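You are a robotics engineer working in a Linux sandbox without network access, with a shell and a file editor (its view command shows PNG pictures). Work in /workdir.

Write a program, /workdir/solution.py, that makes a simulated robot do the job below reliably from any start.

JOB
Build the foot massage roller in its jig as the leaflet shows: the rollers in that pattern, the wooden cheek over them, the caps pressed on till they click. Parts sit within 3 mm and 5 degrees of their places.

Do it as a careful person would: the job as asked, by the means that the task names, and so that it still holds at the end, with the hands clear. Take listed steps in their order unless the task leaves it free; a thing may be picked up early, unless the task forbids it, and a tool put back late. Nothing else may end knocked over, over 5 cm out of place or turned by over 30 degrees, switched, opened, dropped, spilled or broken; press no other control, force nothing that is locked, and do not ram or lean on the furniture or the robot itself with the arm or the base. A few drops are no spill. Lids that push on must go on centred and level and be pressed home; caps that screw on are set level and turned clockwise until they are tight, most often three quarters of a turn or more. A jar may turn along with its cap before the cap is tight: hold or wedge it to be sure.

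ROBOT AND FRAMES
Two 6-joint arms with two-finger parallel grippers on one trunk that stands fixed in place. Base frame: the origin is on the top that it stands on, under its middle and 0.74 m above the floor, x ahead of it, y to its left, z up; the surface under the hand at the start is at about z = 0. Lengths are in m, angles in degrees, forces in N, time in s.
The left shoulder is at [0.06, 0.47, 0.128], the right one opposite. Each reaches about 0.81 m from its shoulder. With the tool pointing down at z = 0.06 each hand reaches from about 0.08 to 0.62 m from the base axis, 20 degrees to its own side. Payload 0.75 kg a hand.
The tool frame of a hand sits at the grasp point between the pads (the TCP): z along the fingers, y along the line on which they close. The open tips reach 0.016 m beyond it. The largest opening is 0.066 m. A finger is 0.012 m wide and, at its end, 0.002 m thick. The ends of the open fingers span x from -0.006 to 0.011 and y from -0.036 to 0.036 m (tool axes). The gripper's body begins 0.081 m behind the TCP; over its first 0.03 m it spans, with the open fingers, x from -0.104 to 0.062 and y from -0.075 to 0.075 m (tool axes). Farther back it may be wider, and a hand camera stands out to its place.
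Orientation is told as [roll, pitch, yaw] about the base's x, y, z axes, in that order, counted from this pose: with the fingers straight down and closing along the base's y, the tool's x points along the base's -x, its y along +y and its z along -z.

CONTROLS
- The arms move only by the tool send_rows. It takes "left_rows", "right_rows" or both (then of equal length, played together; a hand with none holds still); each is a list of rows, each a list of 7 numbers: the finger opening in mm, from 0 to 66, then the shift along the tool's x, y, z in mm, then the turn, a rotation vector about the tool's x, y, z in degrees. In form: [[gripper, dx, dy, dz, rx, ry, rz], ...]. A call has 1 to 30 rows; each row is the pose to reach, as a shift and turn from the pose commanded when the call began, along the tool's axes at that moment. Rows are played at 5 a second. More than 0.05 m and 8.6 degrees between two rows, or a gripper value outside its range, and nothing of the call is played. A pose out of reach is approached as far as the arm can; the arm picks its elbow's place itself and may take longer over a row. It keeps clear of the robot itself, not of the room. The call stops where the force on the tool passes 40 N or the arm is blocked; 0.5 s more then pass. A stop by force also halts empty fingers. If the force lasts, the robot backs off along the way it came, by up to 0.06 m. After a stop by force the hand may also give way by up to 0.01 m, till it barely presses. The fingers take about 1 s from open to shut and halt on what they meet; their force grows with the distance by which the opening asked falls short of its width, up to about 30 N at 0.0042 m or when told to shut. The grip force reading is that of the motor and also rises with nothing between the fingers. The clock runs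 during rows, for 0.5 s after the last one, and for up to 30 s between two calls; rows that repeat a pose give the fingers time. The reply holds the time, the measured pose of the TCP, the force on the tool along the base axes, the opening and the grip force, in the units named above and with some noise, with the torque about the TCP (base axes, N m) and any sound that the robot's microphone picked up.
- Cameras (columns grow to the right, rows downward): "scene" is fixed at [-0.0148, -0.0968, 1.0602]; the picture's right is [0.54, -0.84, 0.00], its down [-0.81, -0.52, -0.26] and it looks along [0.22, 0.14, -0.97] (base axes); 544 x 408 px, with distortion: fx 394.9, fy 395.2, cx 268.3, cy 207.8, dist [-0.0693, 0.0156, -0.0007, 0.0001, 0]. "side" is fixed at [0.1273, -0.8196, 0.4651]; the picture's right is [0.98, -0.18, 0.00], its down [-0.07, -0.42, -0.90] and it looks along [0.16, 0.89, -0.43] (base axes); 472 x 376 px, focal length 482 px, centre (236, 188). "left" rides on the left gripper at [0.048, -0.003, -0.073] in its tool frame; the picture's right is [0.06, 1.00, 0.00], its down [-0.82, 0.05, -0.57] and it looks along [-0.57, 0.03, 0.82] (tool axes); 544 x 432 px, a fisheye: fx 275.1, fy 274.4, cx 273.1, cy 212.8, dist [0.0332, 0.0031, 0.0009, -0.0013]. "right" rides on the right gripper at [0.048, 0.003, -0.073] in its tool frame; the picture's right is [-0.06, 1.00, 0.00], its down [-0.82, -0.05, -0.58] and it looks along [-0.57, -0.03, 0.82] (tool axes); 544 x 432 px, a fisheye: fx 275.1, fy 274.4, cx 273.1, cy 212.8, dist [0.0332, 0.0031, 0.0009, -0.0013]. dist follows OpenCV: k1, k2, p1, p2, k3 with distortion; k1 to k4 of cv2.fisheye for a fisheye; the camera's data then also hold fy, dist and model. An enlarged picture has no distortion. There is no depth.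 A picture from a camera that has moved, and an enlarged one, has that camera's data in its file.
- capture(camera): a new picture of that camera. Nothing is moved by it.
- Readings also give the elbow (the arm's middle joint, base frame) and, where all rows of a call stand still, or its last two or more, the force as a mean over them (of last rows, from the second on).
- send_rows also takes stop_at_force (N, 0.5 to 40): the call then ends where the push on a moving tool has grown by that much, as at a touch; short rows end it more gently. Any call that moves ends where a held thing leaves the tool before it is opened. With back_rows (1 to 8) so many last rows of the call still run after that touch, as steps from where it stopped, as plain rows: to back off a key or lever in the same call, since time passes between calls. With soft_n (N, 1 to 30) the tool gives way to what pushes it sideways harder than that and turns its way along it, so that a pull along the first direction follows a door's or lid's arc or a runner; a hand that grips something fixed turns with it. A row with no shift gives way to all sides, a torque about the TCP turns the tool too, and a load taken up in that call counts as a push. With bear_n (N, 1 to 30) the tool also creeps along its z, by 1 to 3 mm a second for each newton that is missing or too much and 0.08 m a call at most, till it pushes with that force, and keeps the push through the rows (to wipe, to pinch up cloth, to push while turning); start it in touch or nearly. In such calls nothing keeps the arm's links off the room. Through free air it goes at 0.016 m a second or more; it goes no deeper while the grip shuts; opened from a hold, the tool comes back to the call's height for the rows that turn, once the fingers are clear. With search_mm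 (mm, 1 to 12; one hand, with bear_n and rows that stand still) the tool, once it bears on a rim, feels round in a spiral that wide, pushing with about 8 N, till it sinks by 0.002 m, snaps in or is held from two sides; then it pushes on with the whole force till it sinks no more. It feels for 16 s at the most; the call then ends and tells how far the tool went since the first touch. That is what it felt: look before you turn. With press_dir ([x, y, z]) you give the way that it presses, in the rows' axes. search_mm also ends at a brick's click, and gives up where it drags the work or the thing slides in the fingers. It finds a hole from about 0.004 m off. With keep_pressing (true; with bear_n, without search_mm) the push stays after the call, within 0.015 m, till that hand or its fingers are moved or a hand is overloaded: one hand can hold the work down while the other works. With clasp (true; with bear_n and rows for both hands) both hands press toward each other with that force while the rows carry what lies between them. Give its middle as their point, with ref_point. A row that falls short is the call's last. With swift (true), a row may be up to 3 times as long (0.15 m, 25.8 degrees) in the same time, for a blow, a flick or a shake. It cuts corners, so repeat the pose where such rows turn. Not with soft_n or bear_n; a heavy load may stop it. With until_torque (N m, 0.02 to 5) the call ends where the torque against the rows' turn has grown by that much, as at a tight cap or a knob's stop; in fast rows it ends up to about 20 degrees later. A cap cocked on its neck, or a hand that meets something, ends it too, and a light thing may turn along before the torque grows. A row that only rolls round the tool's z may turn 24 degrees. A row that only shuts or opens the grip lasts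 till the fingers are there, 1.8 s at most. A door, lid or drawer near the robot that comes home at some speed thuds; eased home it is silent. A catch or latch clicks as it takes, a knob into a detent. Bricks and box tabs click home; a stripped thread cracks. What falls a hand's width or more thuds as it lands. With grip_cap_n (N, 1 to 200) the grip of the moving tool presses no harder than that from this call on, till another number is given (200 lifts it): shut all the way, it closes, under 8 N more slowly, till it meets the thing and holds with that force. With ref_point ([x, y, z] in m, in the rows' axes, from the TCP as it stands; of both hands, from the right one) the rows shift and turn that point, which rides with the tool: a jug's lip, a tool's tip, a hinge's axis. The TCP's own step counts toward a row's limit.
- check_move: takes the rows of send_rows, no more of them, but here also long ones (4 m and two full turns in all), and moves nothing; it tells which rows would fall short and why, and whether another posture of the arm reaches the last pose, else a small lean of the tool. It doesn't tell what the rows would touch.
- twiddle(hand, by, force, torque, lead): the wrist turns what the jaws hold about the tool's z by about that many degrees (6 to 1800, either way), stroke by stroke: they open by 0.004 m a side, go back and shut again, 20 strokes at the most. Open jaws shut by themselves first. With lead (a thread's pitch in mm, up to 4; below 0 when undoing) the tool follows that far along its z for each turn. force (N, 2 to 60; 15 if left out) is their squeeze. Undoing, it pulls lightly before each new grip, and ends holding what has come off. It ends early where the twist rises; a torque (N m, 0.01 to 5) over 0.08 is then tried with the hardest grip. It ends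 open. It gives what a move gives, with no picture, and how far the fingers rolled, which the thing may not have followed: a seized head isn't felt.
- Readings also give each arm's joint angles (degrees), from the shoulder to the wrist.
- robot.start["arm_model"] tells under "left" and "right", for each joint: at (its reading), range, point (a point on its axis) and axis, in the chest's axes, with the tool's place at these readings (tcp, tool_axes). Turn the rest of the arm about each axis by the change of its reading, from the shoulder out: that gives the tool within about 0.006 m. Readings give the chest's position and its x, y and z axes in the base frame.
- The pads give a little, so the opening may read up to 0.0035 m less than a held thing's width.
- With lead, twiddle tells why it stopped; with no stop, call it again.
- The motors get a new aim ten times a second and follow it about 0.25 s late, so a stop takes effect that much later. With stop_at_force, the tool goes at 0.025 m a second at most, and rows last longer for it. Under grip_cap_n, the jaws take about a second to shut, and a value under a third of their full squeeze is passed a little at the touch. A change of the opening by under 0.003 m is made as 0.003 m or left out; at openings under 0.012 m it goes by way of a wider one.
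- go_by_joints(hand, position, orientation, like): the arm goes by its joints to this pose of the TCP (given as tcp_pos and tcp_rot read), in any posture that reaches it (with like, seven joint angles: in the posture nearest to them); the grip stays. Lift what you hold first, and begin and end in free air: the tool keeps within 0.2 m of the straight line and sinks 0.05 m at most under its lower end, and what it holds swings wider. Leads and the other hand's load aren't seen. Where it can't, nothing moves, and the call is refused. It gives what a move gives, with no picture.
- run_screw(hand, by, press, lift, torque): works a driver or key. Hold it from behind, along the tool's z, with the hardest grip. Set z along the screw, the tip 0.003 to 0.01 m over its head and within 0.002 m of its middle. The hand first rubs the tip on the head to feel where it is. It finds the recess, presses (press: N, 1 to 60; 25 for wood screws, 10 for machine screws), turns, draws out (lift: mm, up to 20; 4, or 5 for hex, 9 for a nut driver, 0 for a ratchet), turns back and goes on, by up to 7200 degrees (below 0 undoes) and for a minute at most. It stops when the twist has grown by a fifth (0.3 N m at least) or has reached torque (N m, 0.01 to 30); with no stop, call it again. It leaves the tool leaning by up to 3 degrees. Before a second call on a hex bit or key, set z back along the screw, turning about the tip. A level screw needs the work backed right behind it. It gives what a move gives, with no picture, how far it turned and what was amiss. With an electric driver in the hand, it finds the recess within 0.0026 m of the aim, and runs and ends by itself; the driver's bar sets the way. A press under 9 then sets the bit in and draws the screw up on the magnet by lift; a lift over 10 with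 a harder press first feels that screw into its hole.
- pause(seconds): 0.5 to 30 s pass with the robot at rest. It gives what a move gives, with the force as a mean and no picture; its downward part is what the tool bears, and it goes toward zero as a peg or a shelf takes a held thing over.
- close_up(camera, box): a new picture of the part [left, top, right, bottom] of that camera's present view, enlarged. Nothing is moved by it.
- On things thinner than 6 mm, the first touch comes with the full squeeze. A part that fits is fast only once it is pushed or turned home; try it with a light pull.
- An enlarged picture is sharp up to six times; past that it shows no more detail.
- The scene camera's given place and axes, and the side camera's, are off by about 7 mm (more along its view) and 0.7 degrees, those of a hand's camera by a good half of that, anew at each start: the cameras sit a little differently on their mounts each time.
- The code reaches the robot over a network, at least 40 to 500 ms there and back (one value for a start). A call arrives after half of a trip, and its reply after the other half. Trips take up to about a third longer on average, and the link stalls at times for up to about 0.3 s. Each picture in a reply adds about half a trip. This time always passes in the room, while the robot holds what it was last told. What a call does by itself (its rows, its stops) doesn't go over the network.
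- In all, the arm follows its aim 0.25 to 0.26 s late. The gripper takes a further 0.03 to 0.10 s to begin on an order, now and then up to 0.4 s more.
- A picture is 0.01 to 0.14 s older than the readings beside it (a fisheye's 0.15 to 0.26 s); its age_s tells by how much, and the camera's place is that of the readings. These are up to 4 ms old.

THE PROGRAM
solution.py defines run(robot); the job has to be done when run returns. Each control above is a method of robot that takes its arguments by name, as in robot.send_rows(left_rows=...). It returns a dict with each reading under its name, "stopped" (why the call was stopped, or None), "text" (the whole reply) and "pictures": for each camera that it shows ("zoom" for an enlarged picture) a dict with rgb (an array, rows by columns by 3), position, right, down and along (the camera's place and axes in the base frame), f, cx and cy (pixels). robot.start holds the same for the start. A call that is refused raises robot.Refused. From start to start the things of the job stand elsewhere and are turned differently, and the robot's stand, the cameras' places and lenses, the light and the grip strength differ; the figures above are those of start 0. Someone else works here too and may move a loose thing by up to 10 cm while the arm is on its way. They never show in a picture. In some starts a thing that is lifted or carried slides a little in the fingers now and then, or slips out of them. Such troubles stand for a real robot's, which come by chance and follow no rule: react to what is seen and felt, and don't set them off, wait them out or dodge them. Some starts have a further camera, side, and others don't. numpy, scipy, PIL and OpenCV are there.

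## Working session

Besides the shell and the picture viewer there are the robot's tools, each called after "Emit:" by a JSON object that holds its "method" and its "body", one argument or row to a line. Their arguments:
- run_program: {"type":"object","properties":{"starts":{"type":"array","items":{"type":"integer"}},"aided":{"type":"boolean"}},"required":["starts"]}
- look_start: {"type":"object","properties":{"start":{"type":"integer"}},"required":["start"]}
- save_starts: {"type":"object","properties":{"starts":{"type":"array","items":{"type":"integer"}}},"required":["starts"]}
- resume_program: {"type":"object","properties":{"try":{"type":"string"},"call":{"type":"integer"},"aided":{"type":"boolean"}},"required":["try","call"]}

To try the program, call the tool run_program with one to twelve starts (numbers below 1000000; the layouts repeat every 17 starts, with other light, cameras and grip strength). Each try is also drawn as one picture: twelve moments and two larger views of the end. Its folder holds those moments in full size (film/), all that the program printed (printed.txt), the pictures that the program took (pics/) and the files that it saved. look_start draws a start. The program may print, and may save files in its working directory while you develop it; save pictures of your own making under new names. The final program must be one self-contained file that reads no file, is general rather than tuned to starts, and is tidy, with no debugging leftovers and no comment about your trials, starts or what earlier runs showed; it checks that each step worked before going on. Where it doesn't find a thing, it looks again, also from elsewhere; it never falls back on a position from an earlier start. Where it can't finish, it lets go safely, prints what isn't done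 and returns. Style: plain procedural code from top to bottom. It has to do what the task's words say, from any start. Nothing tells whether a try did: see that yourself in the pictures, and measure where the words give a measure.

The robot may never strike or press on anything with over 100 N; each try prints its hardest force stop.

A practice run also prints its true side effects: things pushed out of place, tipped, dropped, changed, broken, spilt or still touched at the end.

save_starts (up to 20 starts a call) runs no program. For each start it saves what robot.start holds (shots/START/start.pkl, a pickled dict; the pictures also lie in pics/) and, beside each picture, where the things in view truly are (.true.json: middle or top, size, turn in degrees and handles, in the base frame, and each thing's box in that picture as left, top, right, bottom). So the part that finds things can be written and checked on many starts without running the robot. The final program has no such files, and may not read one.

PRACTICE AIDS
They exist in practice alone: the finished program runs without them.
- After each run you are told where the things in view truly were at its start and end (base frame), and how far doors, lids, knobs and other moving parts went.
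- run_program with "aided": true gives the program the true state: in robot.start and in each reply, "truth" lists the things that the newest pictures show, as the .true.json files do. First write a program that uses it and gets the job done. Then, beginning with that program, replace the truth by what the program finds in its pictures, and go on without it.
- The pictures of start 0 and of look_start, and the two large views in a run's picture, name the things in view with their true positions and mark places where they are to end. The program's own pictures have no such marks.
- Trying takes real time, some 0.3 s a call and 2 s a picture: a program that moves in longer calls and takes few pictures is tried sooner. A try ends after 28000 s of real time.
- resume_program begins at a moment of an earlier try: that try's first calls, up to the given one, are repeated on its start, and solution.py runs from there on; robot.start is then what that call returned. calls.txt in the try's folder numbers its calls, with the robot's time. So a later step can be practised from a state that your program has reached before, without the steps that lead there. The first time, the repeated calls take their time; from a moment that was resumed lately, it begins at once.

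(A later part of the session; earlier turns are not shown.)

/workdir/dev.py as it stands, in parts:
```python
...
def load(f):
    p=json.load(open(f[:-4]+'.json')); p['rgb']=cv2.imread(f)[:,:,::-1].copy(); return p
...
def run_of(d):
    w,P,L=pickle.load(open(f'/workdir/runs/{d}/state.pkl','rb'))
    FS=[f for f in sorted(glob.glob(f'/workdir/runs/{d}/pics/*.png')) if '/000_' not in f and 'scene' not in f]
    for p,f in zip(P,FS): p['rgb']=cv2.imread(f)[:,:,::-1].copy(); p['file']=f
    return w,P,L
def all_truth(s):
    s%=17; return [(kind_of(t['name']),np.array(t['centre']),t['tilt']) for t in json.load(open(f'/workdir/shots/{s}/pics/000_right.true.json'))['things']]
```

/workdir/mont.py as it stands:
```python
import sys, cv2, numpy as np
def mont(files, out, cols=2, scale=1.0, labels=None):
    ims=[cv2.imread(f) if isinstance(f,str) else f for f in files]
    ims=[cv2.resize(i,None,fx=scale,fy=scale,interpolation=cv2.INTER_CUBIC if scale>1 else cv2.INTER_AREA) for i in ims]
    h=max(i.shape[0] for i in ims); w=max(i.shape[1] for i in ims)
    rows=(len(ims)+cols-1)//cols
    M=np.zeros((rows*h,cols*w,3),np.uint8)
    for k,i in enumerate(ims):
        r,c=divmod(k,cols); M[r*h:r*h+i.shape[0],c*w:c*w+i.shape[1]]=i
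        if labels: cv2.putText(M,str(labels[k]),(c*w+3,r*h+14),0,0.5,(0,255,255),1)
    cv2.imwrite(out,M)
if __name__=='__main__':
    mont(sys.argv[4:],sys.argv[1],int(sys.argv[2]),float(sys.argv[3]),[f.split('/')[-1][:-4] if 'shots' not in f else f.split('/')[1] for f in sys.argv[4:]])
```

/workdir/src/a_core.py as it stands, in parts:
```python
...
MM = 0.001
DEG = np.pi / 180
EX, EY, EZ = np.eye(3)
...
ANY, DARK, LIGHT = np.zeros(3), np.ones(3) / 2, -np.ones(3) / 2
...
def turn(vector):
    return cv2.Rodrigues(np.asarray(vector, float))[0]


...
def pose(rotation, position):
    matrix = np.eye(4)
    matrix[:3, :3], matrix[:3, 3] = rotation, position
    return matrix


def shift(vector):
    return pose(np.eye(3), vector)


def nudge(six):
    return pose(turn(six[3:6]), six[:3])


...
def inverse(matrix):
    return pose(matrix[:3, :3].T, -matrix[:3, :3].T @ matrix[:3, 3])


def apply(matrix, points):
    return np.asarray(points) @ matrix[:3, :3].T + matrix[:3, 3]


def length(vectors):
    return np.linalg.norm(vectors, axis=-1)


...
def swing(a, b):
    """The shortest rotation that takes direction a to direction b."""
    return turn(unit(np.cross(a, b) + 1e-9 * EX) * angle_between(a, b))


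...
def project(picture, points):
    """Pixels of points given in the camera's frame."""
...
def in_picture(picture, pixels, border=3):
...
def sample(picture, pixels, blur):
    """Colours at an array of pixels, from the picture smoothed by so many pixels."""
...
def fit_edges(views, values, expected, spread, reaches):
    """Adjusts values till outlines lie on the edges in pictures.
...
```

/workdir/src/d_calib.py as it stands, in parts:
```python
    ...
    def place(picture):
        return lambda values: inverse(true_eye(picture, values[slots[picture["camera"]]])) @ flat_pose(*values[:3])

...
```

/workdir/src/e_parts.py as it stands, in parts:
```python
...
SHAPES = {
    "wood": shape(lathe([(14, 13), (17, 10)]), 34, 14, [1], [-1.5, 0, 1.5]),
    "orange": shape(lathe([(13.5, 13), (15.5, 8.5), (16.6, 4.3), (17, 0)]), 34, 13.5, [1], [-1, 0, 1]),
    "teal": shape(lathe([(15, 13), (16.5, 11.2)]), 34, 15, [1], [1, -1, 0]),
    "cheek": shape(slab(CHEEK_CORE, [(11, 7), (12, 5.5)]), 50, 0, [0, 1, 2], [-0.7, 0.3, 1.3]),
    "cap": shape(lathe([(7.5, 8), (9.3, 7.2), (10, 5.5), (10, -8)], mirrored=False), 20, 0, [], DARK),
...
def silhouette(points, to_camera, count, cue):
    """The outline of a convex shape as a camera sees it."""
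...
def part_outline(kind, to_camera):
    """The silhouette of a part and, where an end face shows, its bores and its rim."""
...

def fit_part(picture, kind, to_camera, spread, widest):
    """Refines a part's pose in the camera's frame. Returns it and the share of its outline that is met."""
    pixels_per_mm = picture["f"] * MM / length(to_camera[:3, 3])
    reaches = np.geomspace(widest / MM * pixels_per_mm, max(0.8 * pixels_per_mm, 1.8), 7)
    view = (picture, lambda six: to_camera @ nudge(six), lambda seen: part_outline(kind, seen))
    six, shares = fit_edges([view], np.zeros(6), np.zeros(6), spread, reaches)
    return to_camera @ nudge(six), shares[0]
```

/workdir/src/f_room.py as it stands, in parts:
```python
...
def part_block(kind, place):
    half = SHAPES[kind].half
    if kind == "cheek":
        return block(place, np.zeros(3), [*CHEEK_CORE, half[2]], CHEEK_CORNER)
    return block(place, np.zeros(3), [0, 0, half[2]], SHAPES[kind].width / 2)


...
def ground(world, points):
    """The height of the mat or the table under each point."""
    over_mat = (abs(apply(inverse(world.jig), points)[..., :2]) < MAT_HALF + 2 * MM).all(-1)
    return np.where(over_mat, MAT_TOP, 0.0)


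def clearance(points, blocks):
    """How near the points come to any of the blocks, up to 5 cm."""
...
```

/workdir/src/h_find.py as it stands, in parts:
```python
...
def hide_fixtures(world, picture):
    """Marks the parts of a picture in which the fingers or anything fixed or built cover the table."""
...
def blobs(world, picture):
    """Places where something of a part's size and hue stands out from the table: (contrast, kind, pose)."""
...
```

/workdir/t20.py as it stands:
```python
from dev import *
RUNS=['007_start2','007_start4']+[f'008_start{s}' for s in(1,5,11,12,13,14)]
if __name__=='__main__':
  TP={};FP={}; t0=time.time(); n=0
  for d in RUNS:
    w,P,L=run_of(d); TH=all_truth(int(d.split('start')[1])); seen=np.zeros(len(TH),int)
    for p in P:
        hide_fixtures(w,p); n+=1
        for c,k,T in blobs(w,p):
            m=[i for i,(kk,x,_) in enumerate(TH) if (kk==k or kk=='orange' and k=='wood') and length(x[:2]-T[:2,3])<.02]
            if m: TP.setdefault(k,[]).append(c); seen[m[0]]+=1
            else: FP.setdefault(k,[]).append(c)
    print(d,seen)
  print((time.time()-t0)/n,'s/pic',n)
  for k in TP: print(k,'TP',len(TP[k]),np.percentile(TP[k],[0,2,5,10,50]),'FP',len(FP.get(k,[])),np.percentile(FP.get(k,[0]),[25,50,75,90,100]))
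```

```bash
cd /workdir; cat >> src/h_find.py <<'EOF'


def colour_of(picture, kind, to_camera):
    """The part's median colour, as logarithms of red, green and blue."""
    points = silhouette(SHAPES[kind].points, to_camera, 24, ANY)[:, :3]
    pixels = project(picture, apply(to_camera, np.vstack([points * 0.55, points * 0.75])))
    return np.log(np.median(sample(picture, pixels, 0.8), 0) + 4)


def examine(world, picture, kind, place):
    """The pose that explains a blob best, standing or lying, and the share of its outline that is met."""
    to_camera, form = inverse(picture["eye"]), SHAPES[kind]
    floor = ground(world, place[:3, 3])
    guesses = [pose(place[:3, :3], [*place[:2, 3], floor + form.half[2]])]
    if kind != "cheek":
        guesses += [pose(turn(yaw * EZ) @ turn(85 * DEG * EX), [*place[:2, 3], floor + form.half[0]])
                    for yaw in np.arange(0, 360, 45) * DEG]
    best = (0.0, place)
    for guess in guesses:
        pixels = project(picture, apply(to_camera @ guess, silhouette(form.points, to_camera @ guess, 24, ANY)[:, :3]))
        if in_picture(picture, pixels).mean() < (0.5 if kind == "cheek" else 0.8):
            break
        level = pose(np.eye(3), guess[:3, 3])
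        spread = np.array([6 * MM, 6 * MM, 2 * MM, 12 * DEG, 12 * DEG, 12 * DEG]) * ([1, 1, 1, 0.3, 0.3, 1] if kind == "cheek" else 1)
        seen, share = fit_part(picture, kind, to_camera @ level, inverse(level) @ guess, spread, 7 * MM)
        best = max(best, (share, picture["eye"] @ seen), key=lambda fit: fit[0])
        if best[0] > 0.9 or best[0] < 0.3:
            break
    return best
EOF
python3 - <<'EOF'
s=open('/workdir/src/e_parts.py').read()
old=s[s.index('def fit_part'):]
new='''def fit_part(picture, kind, frame, guess, spread, widest):
    """Refines a part's pose, guessed in a frame that is given in the camera's, by steps along that frame's axes.

    Returns the pose in the camera's frame and the share of the outline that is met.
    """
    pixels_per_mm = picture["f"] * MM / length(frame[:3, 3])
    reaches = np.geomspace(widest / MM * pixels_per_mm, max(0.8 * pixels_per_mm, 1.8), 7)
    view = (picture, lambda six: frame @ nudge(six) @ guess, lambda seen: part_outline(kind, seen))
    six, shares = fit_edges([view], np.zeros(6), np.zeros(6), spread, reaches)
    return frame @ nudge(six) @ guess, shares[0]
'''
open('/workdir/src/e_parts.py','w').write(s.replace(old,new))
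EOF
cat > t21.py <<'EOF'
from t20 import *
D=[]; t0=time.time()
for d in RUNS:
    w,P,L=run_of(d); TH=all_truth(int(d.split('start')[1]))
    for pi,p in enumerate(P):
        hide_fixtures(w,p)
        for c,k,T in blobs(w,p):
            if c<(.25 if k=='cap' else .12): continue
            col=colour_of(p,k,inverse(p['eye'])@T)
            if k=='wood' and col[0]-col[1]>.55: k='orange'
            sh,F=examine(w,p,k,T)
            i=min(range(16),key=lambda i:length(TH[i][1][:2]-F[:2,3])); kk,x,tilt=TH[i]; dist=length(x[:2]-F[:2,3])
            col=colour_of(p,k,inverse(p['eye'])@F)
            D.append(dict(d=d,pi=pi,c=c,k=k,sh=sh,F=F,kk=kk if dist<.025 else None,err=(F[:3,3]-x)*1000,tilt=tilt,ftilt=np.degrees(np.arccos(F[2,2])),col=col,i=i,rng=length(F[:3,3]-p['eye'][:3,3])))
print(time.time()-t0); pickle.dump(D,open('det.pkl','wb'))
EOF
python3 t21.py; cat > t22.py <<'EOF'
from dev import *
D=pickle.load(open('det.pkl','rb'))
for k in SHAPES:
    for kk in list(SHAPES)+[None]:
        E=[e for e in D if e['k']==k and e['kk']==kk and e['sh']>0]
        if not E: continue
        sh=np.array([e['sh'] for e in E]); G=[e for e in E if e['sh']>.6]
        print(k,kk,len(E),'share',np.percentile(sh,[0,5,25,50,90,100]).round(2),'n>.6',len(G))
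        if G:
            col=np.array([e['col'] for e in G]); pc=lambda x:np.percentile(x,[0,5,50,95,100]).round(2)
            print('      R-G',pc(col[:,0]-col[:,1]),'G-B',pc(col[:,1]-col[:,2]),'G',pc(col[:,1]),'c',pc([e['c'] for e in G]))
            if k==kk: print('      tilt err',pc([abs(min(e['ftilt'],180-e['ftilt'])-e['tilt']) for e in G]),'xy',pc([length(e['err'][:2]) for e in G]),'z',pc([e['err'][2] for e in G]))
EOF
python3 t22.py
```

```text
128.16928386688232
wood wood 440 share [0.12 0.62 0.97 1.   1.   1.  ] n>.6 418
      R-G [0.02 0.17 0.25 0.31 0.39] G-B [0.31 0.36 0.45 0.54 0.67] G [4.09 4.39 4.81 5.29 5.54] c [0.21 0.32 0.82 0.98 1.07]
      tilt err [ 0.03  0.41  1.73  5.19 89.6 ] xy [ 0.16  0.9   3.06  7.27 17.59] z [-2.04 -1.14 -0.4   1.67  5.28]
wood orange 34 share [0.2  0.22 0.61 0.64 0.79 0.94] n>.6 27
      R-G [0.49 0.5  0.56 0.64 0.64] G-B [0.54 0.63 0.81 0.92 1.15] G [4.21 4.26 4.65 4.99 5.04] c [1.11 1.14 1.56 1.97 1.99]
wood teal 4 share [0.14 0.15 0.16 0.2  0.23 0.23] n>.6 0
wood cheek 7 share [0.17 0.2  0.28 0.35 0.39 0.39] n>.6 0
wood cap 2 share [0.23 0.24 0.27 0.32 0.38 0.4 ] n>.6 0
wood None 252 share [0.02 0.07 0.16 0.22 0.41 0.67] n>.6 3
      R-G [0.16 0.18 0.28 0.3  0.3 ] G-B [0.32 0.33 0.35 0.37 0.37] G [3.88 3.92 4.33 4.61 4.64] c [0.14 0.15 0.19 0.2  0.21]
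orange orange 67 share [0.69 0.94 0.98 1.   1.   1.  ] n>.6 67
      R-G [0.54 0.57 0.63 0.69 0.7 ] G-B [0.67 0.71 0.91 1.06 1.07] G [3.97 4.14 4.49 4.67 4.99] c [1.23 1.3  1.83 2.01 2.05]
      tilt err [ 0.33  0.64  1.81  5.1  83.16] xy [0.65 1.21 3.07 7.98 9.21] z [-1.49 -1.34 -0.9   0.49  3.12]
teal teal 278 share [0.11 0.25 0.95 1.   1.   1.  ] n>.6 256
      R-G [-1.48 -1.34 -1.18 -0.85 -0.69] G-B [-0.03 -0.01  0.05  0.13  0.18] G [3.82 4.27 4.67 5.2  5.43] c [0.45 0.68 0.97 1.15 1.24]
      tilt err [ 0.22  0.56  2.23  5.33 83.42] xy [ 0.07  0.91  3.32  7.57 11.91] z [-8.25 -1.7  -0.85  0.6   4.62]
teal None 12 share [0.11 0.11 0.18 0.21 0.54 0.6 ] n>.6 1
      R-G [-0.05 -0.05 -0.05 -0.05 -0.05] G-B [-0.01 -0.01 -0.01 -0.01 -0.01] G [4.33 4.33 4.33 4.33 4.33] c [0.13 0.13 0.13 0.13 0.13]
cheek wood 6 share [0.17 0.17 0.19 0.2  0.26 0.31] n>.6 0
cheek cheek 32 share [0.24 0.27 0.72 0.93 1.   1.  ] n>.6 25
      R-G [0.14 0.17 0.27 0.34 0.36] G-B [0.18 0.2  0.29 0.39 0.39] G [3.79 4.   4.26 4.48 4.61] c [0.3  0.41 0.59 0.84 0.87]
      tilt err [0.34 0.37 0.9  3.59 4.22] xy [0.67 2.29 3.56 7.57 7.7 ] z [-6.36 -6.2   0.16  1.08  1.63]
cheek None 55 share [0.03 0.14 0.21 0.32 0.56 0.59] n>.6 0
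cap wood 271 share [0.25 0.52 0.6  0.67 0.77 0.92] n>.6 221
      R-G [-0.11 -0.01  0.14  0.28  0.37] G-B [-0.03  0.04  0.34  0.45  0.55] G [3.7  3.98 4.41 4.81 5.18] c [0.25 0.27 0.44 0.75 0.83]
cap orange 102 share [0.23 0.27 0.46 0.56 0.69 0.85] n>.6 39
      R-G [0.03 0.16 0.42 0.59 0.61] G-B [0.02 0.14 0.69 0.96 1.02] G [3.76 3.9  4.22 4.73 4.77] c [0.25 0.25 0.42 0.73 0.74]
cap teal 329 share [0.21 0.43 0.52 0.58 0.73 0.94] n>.6 146
      R-G [-1.37 -1.27 -0.98 -0.17  0.11] G-B [-0.05 -0.02  0.07  0.21  0.29] G [3.56 3.86 4.4  4.99 5.36] c [0.25 0.28 0.54 0.89 1.  ]
cap cheek 1 share [0.48 0.48 0.48 0.48 0.48 0.48] n>.6 0
cap cap 180 share [0.23 0.6  0.96 1.   1.   1.  ] n>.6 171
      R-G [-0.2  -0.13 -0.05  0.08  0.18] G-B [-0.1  -0.08 -0.01  0.19  0.34] G [3.14 3.29 3.68 4.22 4.67] c [0.48 0.68 1.11 1.36 1.47]
      tilt err [ 0.02  1.38  7.03 88.91 89.94] xy [ 0.18  0.75  4.18 10.39 24.65] z [-1.87 -0.29 -0.03  3.55  8.62]
cap None 120 share [0.25 0.27 0.48 0.56 0.71 0.92] n>.6 44
      R-G [-1.42 -0.12  0.08  0.25  0.34] G-B [-0.08 -0.05  0.24  0.35  0.4 ] G [3.95 4.01 4.52 4.92 5.05] c [0.25 0.25 0.33 0.89 0.96]
```

```bash
cd /workdir
python3 - <<'EOF'
s=open('/workdir/src/h_find.py').read()
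old=s[s.index('def examine'):]
new='''def in_view(picture, kind, place):
    to_camera = inverse(picture["eye"]) @ place
    points = silhouette(SHAPES[kind].points, to_camera, 24, ANY)[:, :3]
    return in_picture(picture, project(picture, apply(to_camera, points))).mean()


def examine(world, picture, kind, place, enough=0.9):
    """The pose near a place, standing or lying, that explains the picture best: (its merit, the pose)."""
    form, floor = SHAPES[kind], ground(world, place[:3, 3])
    guesses = [pose(swing(place[:3, 2], EZ) @ place[:3, :3], [*place[:2, 3], floor + form.half[2]])]
    spread = np.array([6 * MM, 6 * MM, 2 * MM, 4 * DEG, 4 * DEG, 12 * DEG])
    if kind != "cheek":
        spread[3:5] = 12 * DEG
        guesses += [pose(turn(yaw * EZ) @ turn(85 * DEG * EX), [*place[:2, 3], floor + form.half[0]])
                    for yaw in np.arange(0, 360, 45) * DEG]
    best = (0.0, place)
    for guess in guesses:
        level = shift(guess[:3, 3])
        seen, share = fit_part(picture, kind, inverse(picture["eye"]) @ level, inverse(level) @ guess, spread, 7 * MM)
        found = picture["eye"] @ seen
        best = max(best, (share - 0.08 * (found[2, 2] < 0.7), found), key=lambda fit: fit[0])
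        if best[0] > enough or best[0] < 0.3:
            break
    return best


def identify(world, picture, kind, place):
    """The part that a blob is, judged by hue and outline, or None."""
    if in_view(picture, kind, place) < (0.5 if kind == "cheek" else 0.8):
        return None
    red, green, blue = colour_of(picture, kind, inverse(picture["eye"]) @ place)
    hues = {"wood": (red - green, -0.05, 0.43), "orange": (red - blue, 0.95, 9), "teal": (red - green, -9, -0.4),
            "cap": (abs(red - blue), 0, 0.45), "cheek": (red - green, 0.05, 0.6)}
    best = None
    for name in ("wood", "orange") if kind == "wood" else (kind,):
        hue, low, high = hues[name]
        doubt = 1.5 * max(low - hue, hue - high, 0)
        if doubt < 0.25:
            merit, found = examine(world, picture, name, place)
            if merit - doubt > (best.merit if best else 0.68):
                best = SimpleNamespace(kind=name, pose=found, merit=merit - doubt, tried=[],
                                       distance=length(found[:3, 3] - picture["eye"][:3, 3]))
    return best


def overlaps(part, point):
    return clearance(point[None], [part_block(part.kind, part.pose)]) < 5 * MM


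def survey(world, picture):
    """Brings the list of loose parts up to date with a picture. A part's merit grows with each sighting."""
    hide_fixtures(world, picture)
    sightings = []
    for contrast, kind, place in sorted(blobs(world, picture), key=lambda blob: blob[1] == "cap"):
        if contrast > (0.42 if kind == "cap" else 0.17) and not any(overlaps(part, place[:3, 3]) for part in sightings):
            part = identify(world, picture, kind, place)
            if part and not any(overlaps(other, part.pose[:3, 3]) for other in sightings):
                sightings.append(part)
    for known in world.parts:
        away = known.pose[:3, 3] - picture["eye"][:3, 3]
        again = [part for part in sightings if part.kind == known.kind and length((part.pose - known.pose)[:2, 3]) < 22 * MM]
        if again:
            sightings.remove(again[0])
            known.merit = min(known.merit + again[0].merit, 2.5)
            if again[0].distance < max(1.1 * known.distance, 0.27):
                known.pose, known.distance = again[0].pose, again[0].distance
        elif in_view(picture, known.kind, known.pose) > 0.95 and length(away[:2]) < -away[2]:
            known.merit -= 0.7
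    world.parts = [part for part in world.parts if part.merit > 0] + sightings
'''
open('/workdir/src/h_find.py','w').write(s.replace(old,new))
EOF
cat > t23.py <<'EOF'
from t20 import *
import sys
for d in sys.argv[1:] or RUNS:
    w,P,L=run_of(d); TH=all_truth(int(d.split('start')[1])); w.parts=[]; w.built=[]; t0=time.time()
    for p in P[:28]: survey(w,p)
    out=[]; used=set()
    for q in w.parts:
        i=min(range(16),key=lambda i:length(TH[i][1][:2]-q.pose[:2,3])); kk,x,tilt=TH[i]; ft=np.degrees(np.arccos(abs(q.pose[2,2])))
        if kk!=q.kind or length(x[:2]-q.pose[:2,3])>.015: out.append(f'FP {q.kind} {q.pose[:3,3]} m{q.merit:.2f}'); continue
        used.add(i)
        if abs(ft-tilt)>10 or q.merit<1.5: out.append(f'{kk} tilt {ft:.0f}/{tilt} m{q.merit:.2f}')
    print(d,round(time.time()-t0),'missing',[TH[i][:2] for i in range(16) if i not in used],out)
EOF
python3 t23.py
```

```text
Traceback (most recent call last):
  File "/workdir/t23.py", line 5, in <module>
    for p in P[:28]: survey(w,p)
                     ~~~~~~^^^^^
  File "<string>", line 926, in survey
ValueError: The truth value of an array with more than one element is ambiguous. Use a.any() or a.all()
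```

```bash
cd /workdir; ls; wc -l src/*.py; cat src/a_core.py
```

```text
build.py
det.pkl
dev.py
exp.py
fing.pkl
jf.pkl
jigfit0.py
kin.pkl
leaf.pkl
lib0.py
mont.py
pics
runs
scene.pkl
shots
solution.py
src
start0
t1.py
t10.py
t11.py
t12.py
t13.py
t14.py
t15.py
t16.py
t17.py
t18.py
t19.py
t2.py
t20.py
t21.py
t22.py
t23.py
t3.py
t4.py
t5.py
t6.py
t7.py
t8.py
t9.py
v
vis0.py
w0.pkl
  228 src/a_core.py
   96 src/b_jig.py
   65 src/c_arm.py
  120 src/d_calib.py
   72 src/e_parts.py
   57 src/f_room.py
  167 src/g_move.py
  127 src/h_find.py
   45 src/h_survey.py
   30 src/z_dev.py
 1007 total
"""Builds the foot massage roller in its jig: twelve rollers, the top cheek, three caps.

Lengths are in metres and angles in radians unless a name or a comment says otherwise.
A pose is a 4 x 4 matrix. A part's frame has its origin in the middle and z along the bore.
"""
from functools import lru_cache
from types import SimpleNamespace

import cv2
import numpy as np
from scipy.optimize import least_squares
from scipy.spatial import ConvexHull
from scipy.spatial.transform import Rotation

MM = 0.001
DEG = np.pi / 180
EX, EY, EZ = np.eye(3)
TOOL_DOWN = np.diag([-1.0, 1.0, -1.0])

# The leaflet's pattern, layer by layer from below, for the right, the middle and the left rod.
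LAYERS = [("wood", "orange", "wood"),
          ("teal", "wood", "teal"),
          ("teal", "wood", "teal"),
          ("wood", "orange", "wood")]

# The jig, about the foot of its middle rod on the table; the rods stand in a row along y.
MAT_HALF, MAT_TOP = np.array([140, 430]) * MM, 8 * MM
PLATE_HALF, PLATE_TOP = np.array([45, 110]) * MM, 27 * MM
FRAME_HALF, FRAME_TOP = np.array([33.5, 96.55]) * MM, 38.55 * MM
POCKET_HALF, STACK_FOOT = np.array([25.75, 88.9]) * MM, 42 * MM
ROD_PITCH, ROD_RADIUS, ROD_TIP_RADIUS, ROD_TOP = 55 * MM, 4 * MM, 2.67 * MM, 171.8 * MM

# The bench, from the jig: its top, a post, and the lower front edge of the shelf that the posts carry.
BENCH_HALF, BENCH_POST, SHELF_CORNER = np.array([0.4, 0.6]), np.array([0.375, 0.445, 0]), np.array([0.18, 0, 0.46])

# The leaflet stands behind the jig. Its frame has its origin in the middle of its foot and x up the sheet.
LEAFLET_PLACE, LEAFLET_LEAN, LEAFLET_HALF = np.array([180 * MM, 0, 0]), 60 * DEG, np.array([150, 210]) * MM
PRINTED_CHEEK = np.array([44.5, -103, 0]) * MM, np.array([25.5, 92]) * MM

# Colour cues: weights of red, green and blue that rise on leaving a thing across its outline.
ANY, DARK, LIGHT = np.zeros(3), np.ones(3) / 2, -np.ones(3) / 2
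BLUE = np.array([1.5, 0, -1.5])


# ---------------------------------------------------------------- geometry

def turn(vector):
    return cv2.Rodrigues(np.asarray(vector, float))[0]


def turn_vector(rotation):
    return Rotation.from_matrix(rotation).as_rotvec()


def pose(rotation, position):
    matrix = np.eye(4)
    matrix[:3, :3], matrix[:3, 3] = rotation, position
    return matrix


def shift(vector):
    return pose(np.eye(3), vector)


def nudge(six):
    return pose(turn(six[3:6]), six[:3])


def flat_pose(x, y, yaw):
    return pose(turn(yaw * EZ), [x, y, 0])


def tool_turn(yaw, lean):
    """The tool pointing down, turned by yaw, with its body leant toward its camera's side."""
    return turn(yaw * EZ) @ turn(-lean * EY) @ TOOL_DOWN


def inverse(matrix):
    return pose(matrix[:3, :3].T, -matrix[:3, :3].T @ matrix[:3, 3])


def apply(matrix, points):
    return np.asarray(points) @ matrix[:3, :3].T + matrix[:3, 3]


def length(vectors):
    return np.linalg.norm(vectors, axis=-1)


def unit(vectors):
    return vectors / (length(vectors)[..., None] + 1e-12)


def angle_between(a, b):
    return np.arctan2(length(np.cross(a, b)), np.dot(a, b))


def swing(a, b):
    """The shortest rotation that takes direction a to direction b."""
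    return turn(unit(np.cross(a, b) + 1e-9 * EX) * angle_between(a, b))


# ---------------------------------------------------------------- cameras and edges

def camera_pose(picture):
    axes = np.array([picture["right"], picture["down"], picture["along"]]).T
    return pose(Rotation.from_matrix(axes).as_matrix(), picture["position"])


def project(picture, points):
    """Pixels of points given in the camera's frame."""
    x, y, z = np.moveaxis(points, -1, 0)
    if picture.get("model") == "fisheye":
        radius = np.hypot(x, y) + 1e-12
        off_axis = np.minimum(np.arctan2(radius, z), 1.5)
        scale = off_axis * np.polyval([*picture["dist"][::-1], 1], off_axis ** 2) / radius
        x, y = x * scale, y * scale
    else:
        z = np.maximum(z, 0.2 * np.hypot(x, y) + 1e-6)
        x, y = x / z, y / z
        if picture.get("dist") is not None:
            k1, k2, p1, p2, k3 = picture["dist"]
            r2 = np.minimum(x * x + y * y, 1.5)
            scale = np.polyval([k3, k2, k1, 1], r2)
            x, y = (x * scale + 2 * p1 * x * y + p2 * (r2 + 2 * x * x),
                    y * scale + 2 * p2 * x * y + p1 * (r2 + 2 * y * y))
    return np.stack([picture["cx"] + picture["f"] * x, picture["cy"] + picture.get("fy", picture["f"]) * y], -1)


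def in_picture(picture, pixels, border=3):
    height, width = picture["rgb"].shape[:2]
    inside = ((pixels > border) & (pixels < [width - 1 - border, height - 1 - border])).all(-1)
    if picture.get("model") == "fisheye":
        inside &= length(pixels - [picture["cx"], picture["cy"]]) < 1.08 * picture["f"]
    if "hidden" in picture:
        columns, rows = np.moveaxis(np.clip(pixels, 0, [width - 1, height - 1]).astype(int), -1, 0)
        inside &= picture["hidden"][rows, columns] == 0
    return inside


def sample(picture, pixels, blur):
    """Colours at an array of pixels, from the picture smoothed by so many pixels."""
    blurred = picture.setdefault("blurred", {})
    blur = round(blur, 1)
    if blur not in blurred:
        blurred[blur] = cv2.GaussianBlur(picture["rgb"].astype(np.float32), (0, 0), blur)
    grid = pixels.reshape(len(pixels), -1, 2).astype(np.float32)
    colours = cv2.remap(blurred[blur], grid, None, cv2.INTER_LINEAR, borderMode=cv2.BORDER_REPLICATE)
    return colours.reshape(*pixels.shape[:-1], 3)


def edge(points, along, outward, cue):
    """Rows of an outline: a point, the edge's direction, a direction out of the thing, a colour cue."""
    return np.hstack(np.broadcast_arrays(points, along, outward, cue))


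def line(start, end, count, outward, cue):
    start, end = np.asarray(start, float), np.asarray(end, float)
    steps = (np.arange(count)[:, None] + 0.5) / count
    return edge(start + steps * (end - start), unit(end - start), np.asarray(outward, float), cue)


def ring(centre, radius, count, cue):
    around = np.arange(count) * 2 * np.pi / count
    outward = np.stack([np.cos(around), np.sin(around), 0 * around], -1)
    return edge(centre + radius * outward, np.cross(EZ, outward), outward, cue)


def outline_pixels(picture, to_camera, outline):
    """Where an outline lies in a picture, and its outward normals there."""
    points = outline[:, :3]
    pixels, ahead, out = project(picture, apply(to_camera, [points, points + 1e-4 * outline[:, 3:6],
                                                            points + 1e-4 * outline[:, 6:9]]))
    normals = unit(ahead - pixels)[:, ::-1] * [-1, 1]
    return pixels, normals * np.sign(((out - pixels) * normals).sum(-1))[:, None]


def find_edges(picture, pixels, normals, cues, reach):
    """How far along each normal the best edge lies within reach (pixels), and whether there is one."""
    stride = max(0.5, reach / 16)
    steps = np.arange(-np.ceil(reach / stride) - 2, np.ceil(reach / stride) + 2.5) * stride
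    spots = pixels[:, None] + steps[:, None] * normals[:, None]
    sideways = normals[:, None, ::-1] * [-1, 1]
    profile = sum(sample(picture, spots + k * sideways, max(0.8, stride * 1.5)) for k in (-1.5, 0, 1.5)) / 3
    change = (profile[:, 2:] - profile[:, :-2]) / (profile.mean(1, keepdims=True) + 12)
    strength = np.where(cues.any(1)[:, None], np.einsum("nsc,nc->ns", change, cues), length(change))
    before, here, after = strength[:, :-2], strength[:, 1:-1], strength[:, 2:]
    peaks = np.where((here >= before) & (here >= after), here, 0)
    best = np.argmax(np.sqrt(np.maximum(peaks, 0)) * np.exp(-0.5 * (steps[2:-2] / reach) ** 2), 1)
    pick = np.arange(len(best)), best
    bend = np.minimum(before[pick] - 2 * here[pick] + after[pick], -1e-9)
    offsets = steps[2:-2][best] + stride * np.clip(0.5 * (before[pick] - after[pick]) / bend, -1, 1)
    return offsets, peaks[pick] > 0.02


def fit_edges(views, values, expected, spread, reaches):
    """Adjusts values till outlines lie on the edges in pictures.

    A view is (picture, place, draw): place(values) is the pose of the thing in the camera's frame and
    draw(pose) its visible outline. The values are held loosely to expected +- spread. Each of the reaches
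    (pixels) is one round. Returns the values and, for each view, the share of its outline that is met.
    """
    values, shares = np.array(values, float), []
    for reach in reaches:
        slopes, misses, shares = [np.zeros((0, len(values)))], [np.zeros(0)], []
        for picture, place, draw in views:
            to_camera = place(values)
            outline = draw(to_camera)
            pixels, normals = outline_pixels(picture, to_camera, outline)
            seen = in_picture(picture, pixels)
            if seen.sum() < 6:
                shares.append(0.0)
                continue
            outline, pixels, normals = outline[seen], pixels[seen], normals[seen]
            offsets, found = find_edges(picture, pixels, normals, outline[:, 9:], reach)
            moved = np.array([apply(place(values + step), outline[:, :3]) for step in np.diag(spread) * 1e-3])
            slopes.append(((project(picture, moved) - pixels) * normals).sum(-1).T[found] * 1e3)
            misses.append(offsets[found])
            shares.append(np.mean(found & (abs(offsets) < 0.5 * reach)))
        slopes, misses = np.vstack(slopes), np.concatenate(misses)
        step = np.zeros(len(values))
        for scale in reach * np.array([1, 0.6, 0.4, 0.3, 0.25, 0.25]):
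            weights = 1 / (scale ** 2 + (misses - slopes @ step) ** 2) / 8
            step = np.linalg.solve(slopes.T * weights @ slopes + np.eye(len(values)),
                                   slopes.T * weights @ misses + (expected - values) / spread)
        values += step * spread
    return values, shares
```

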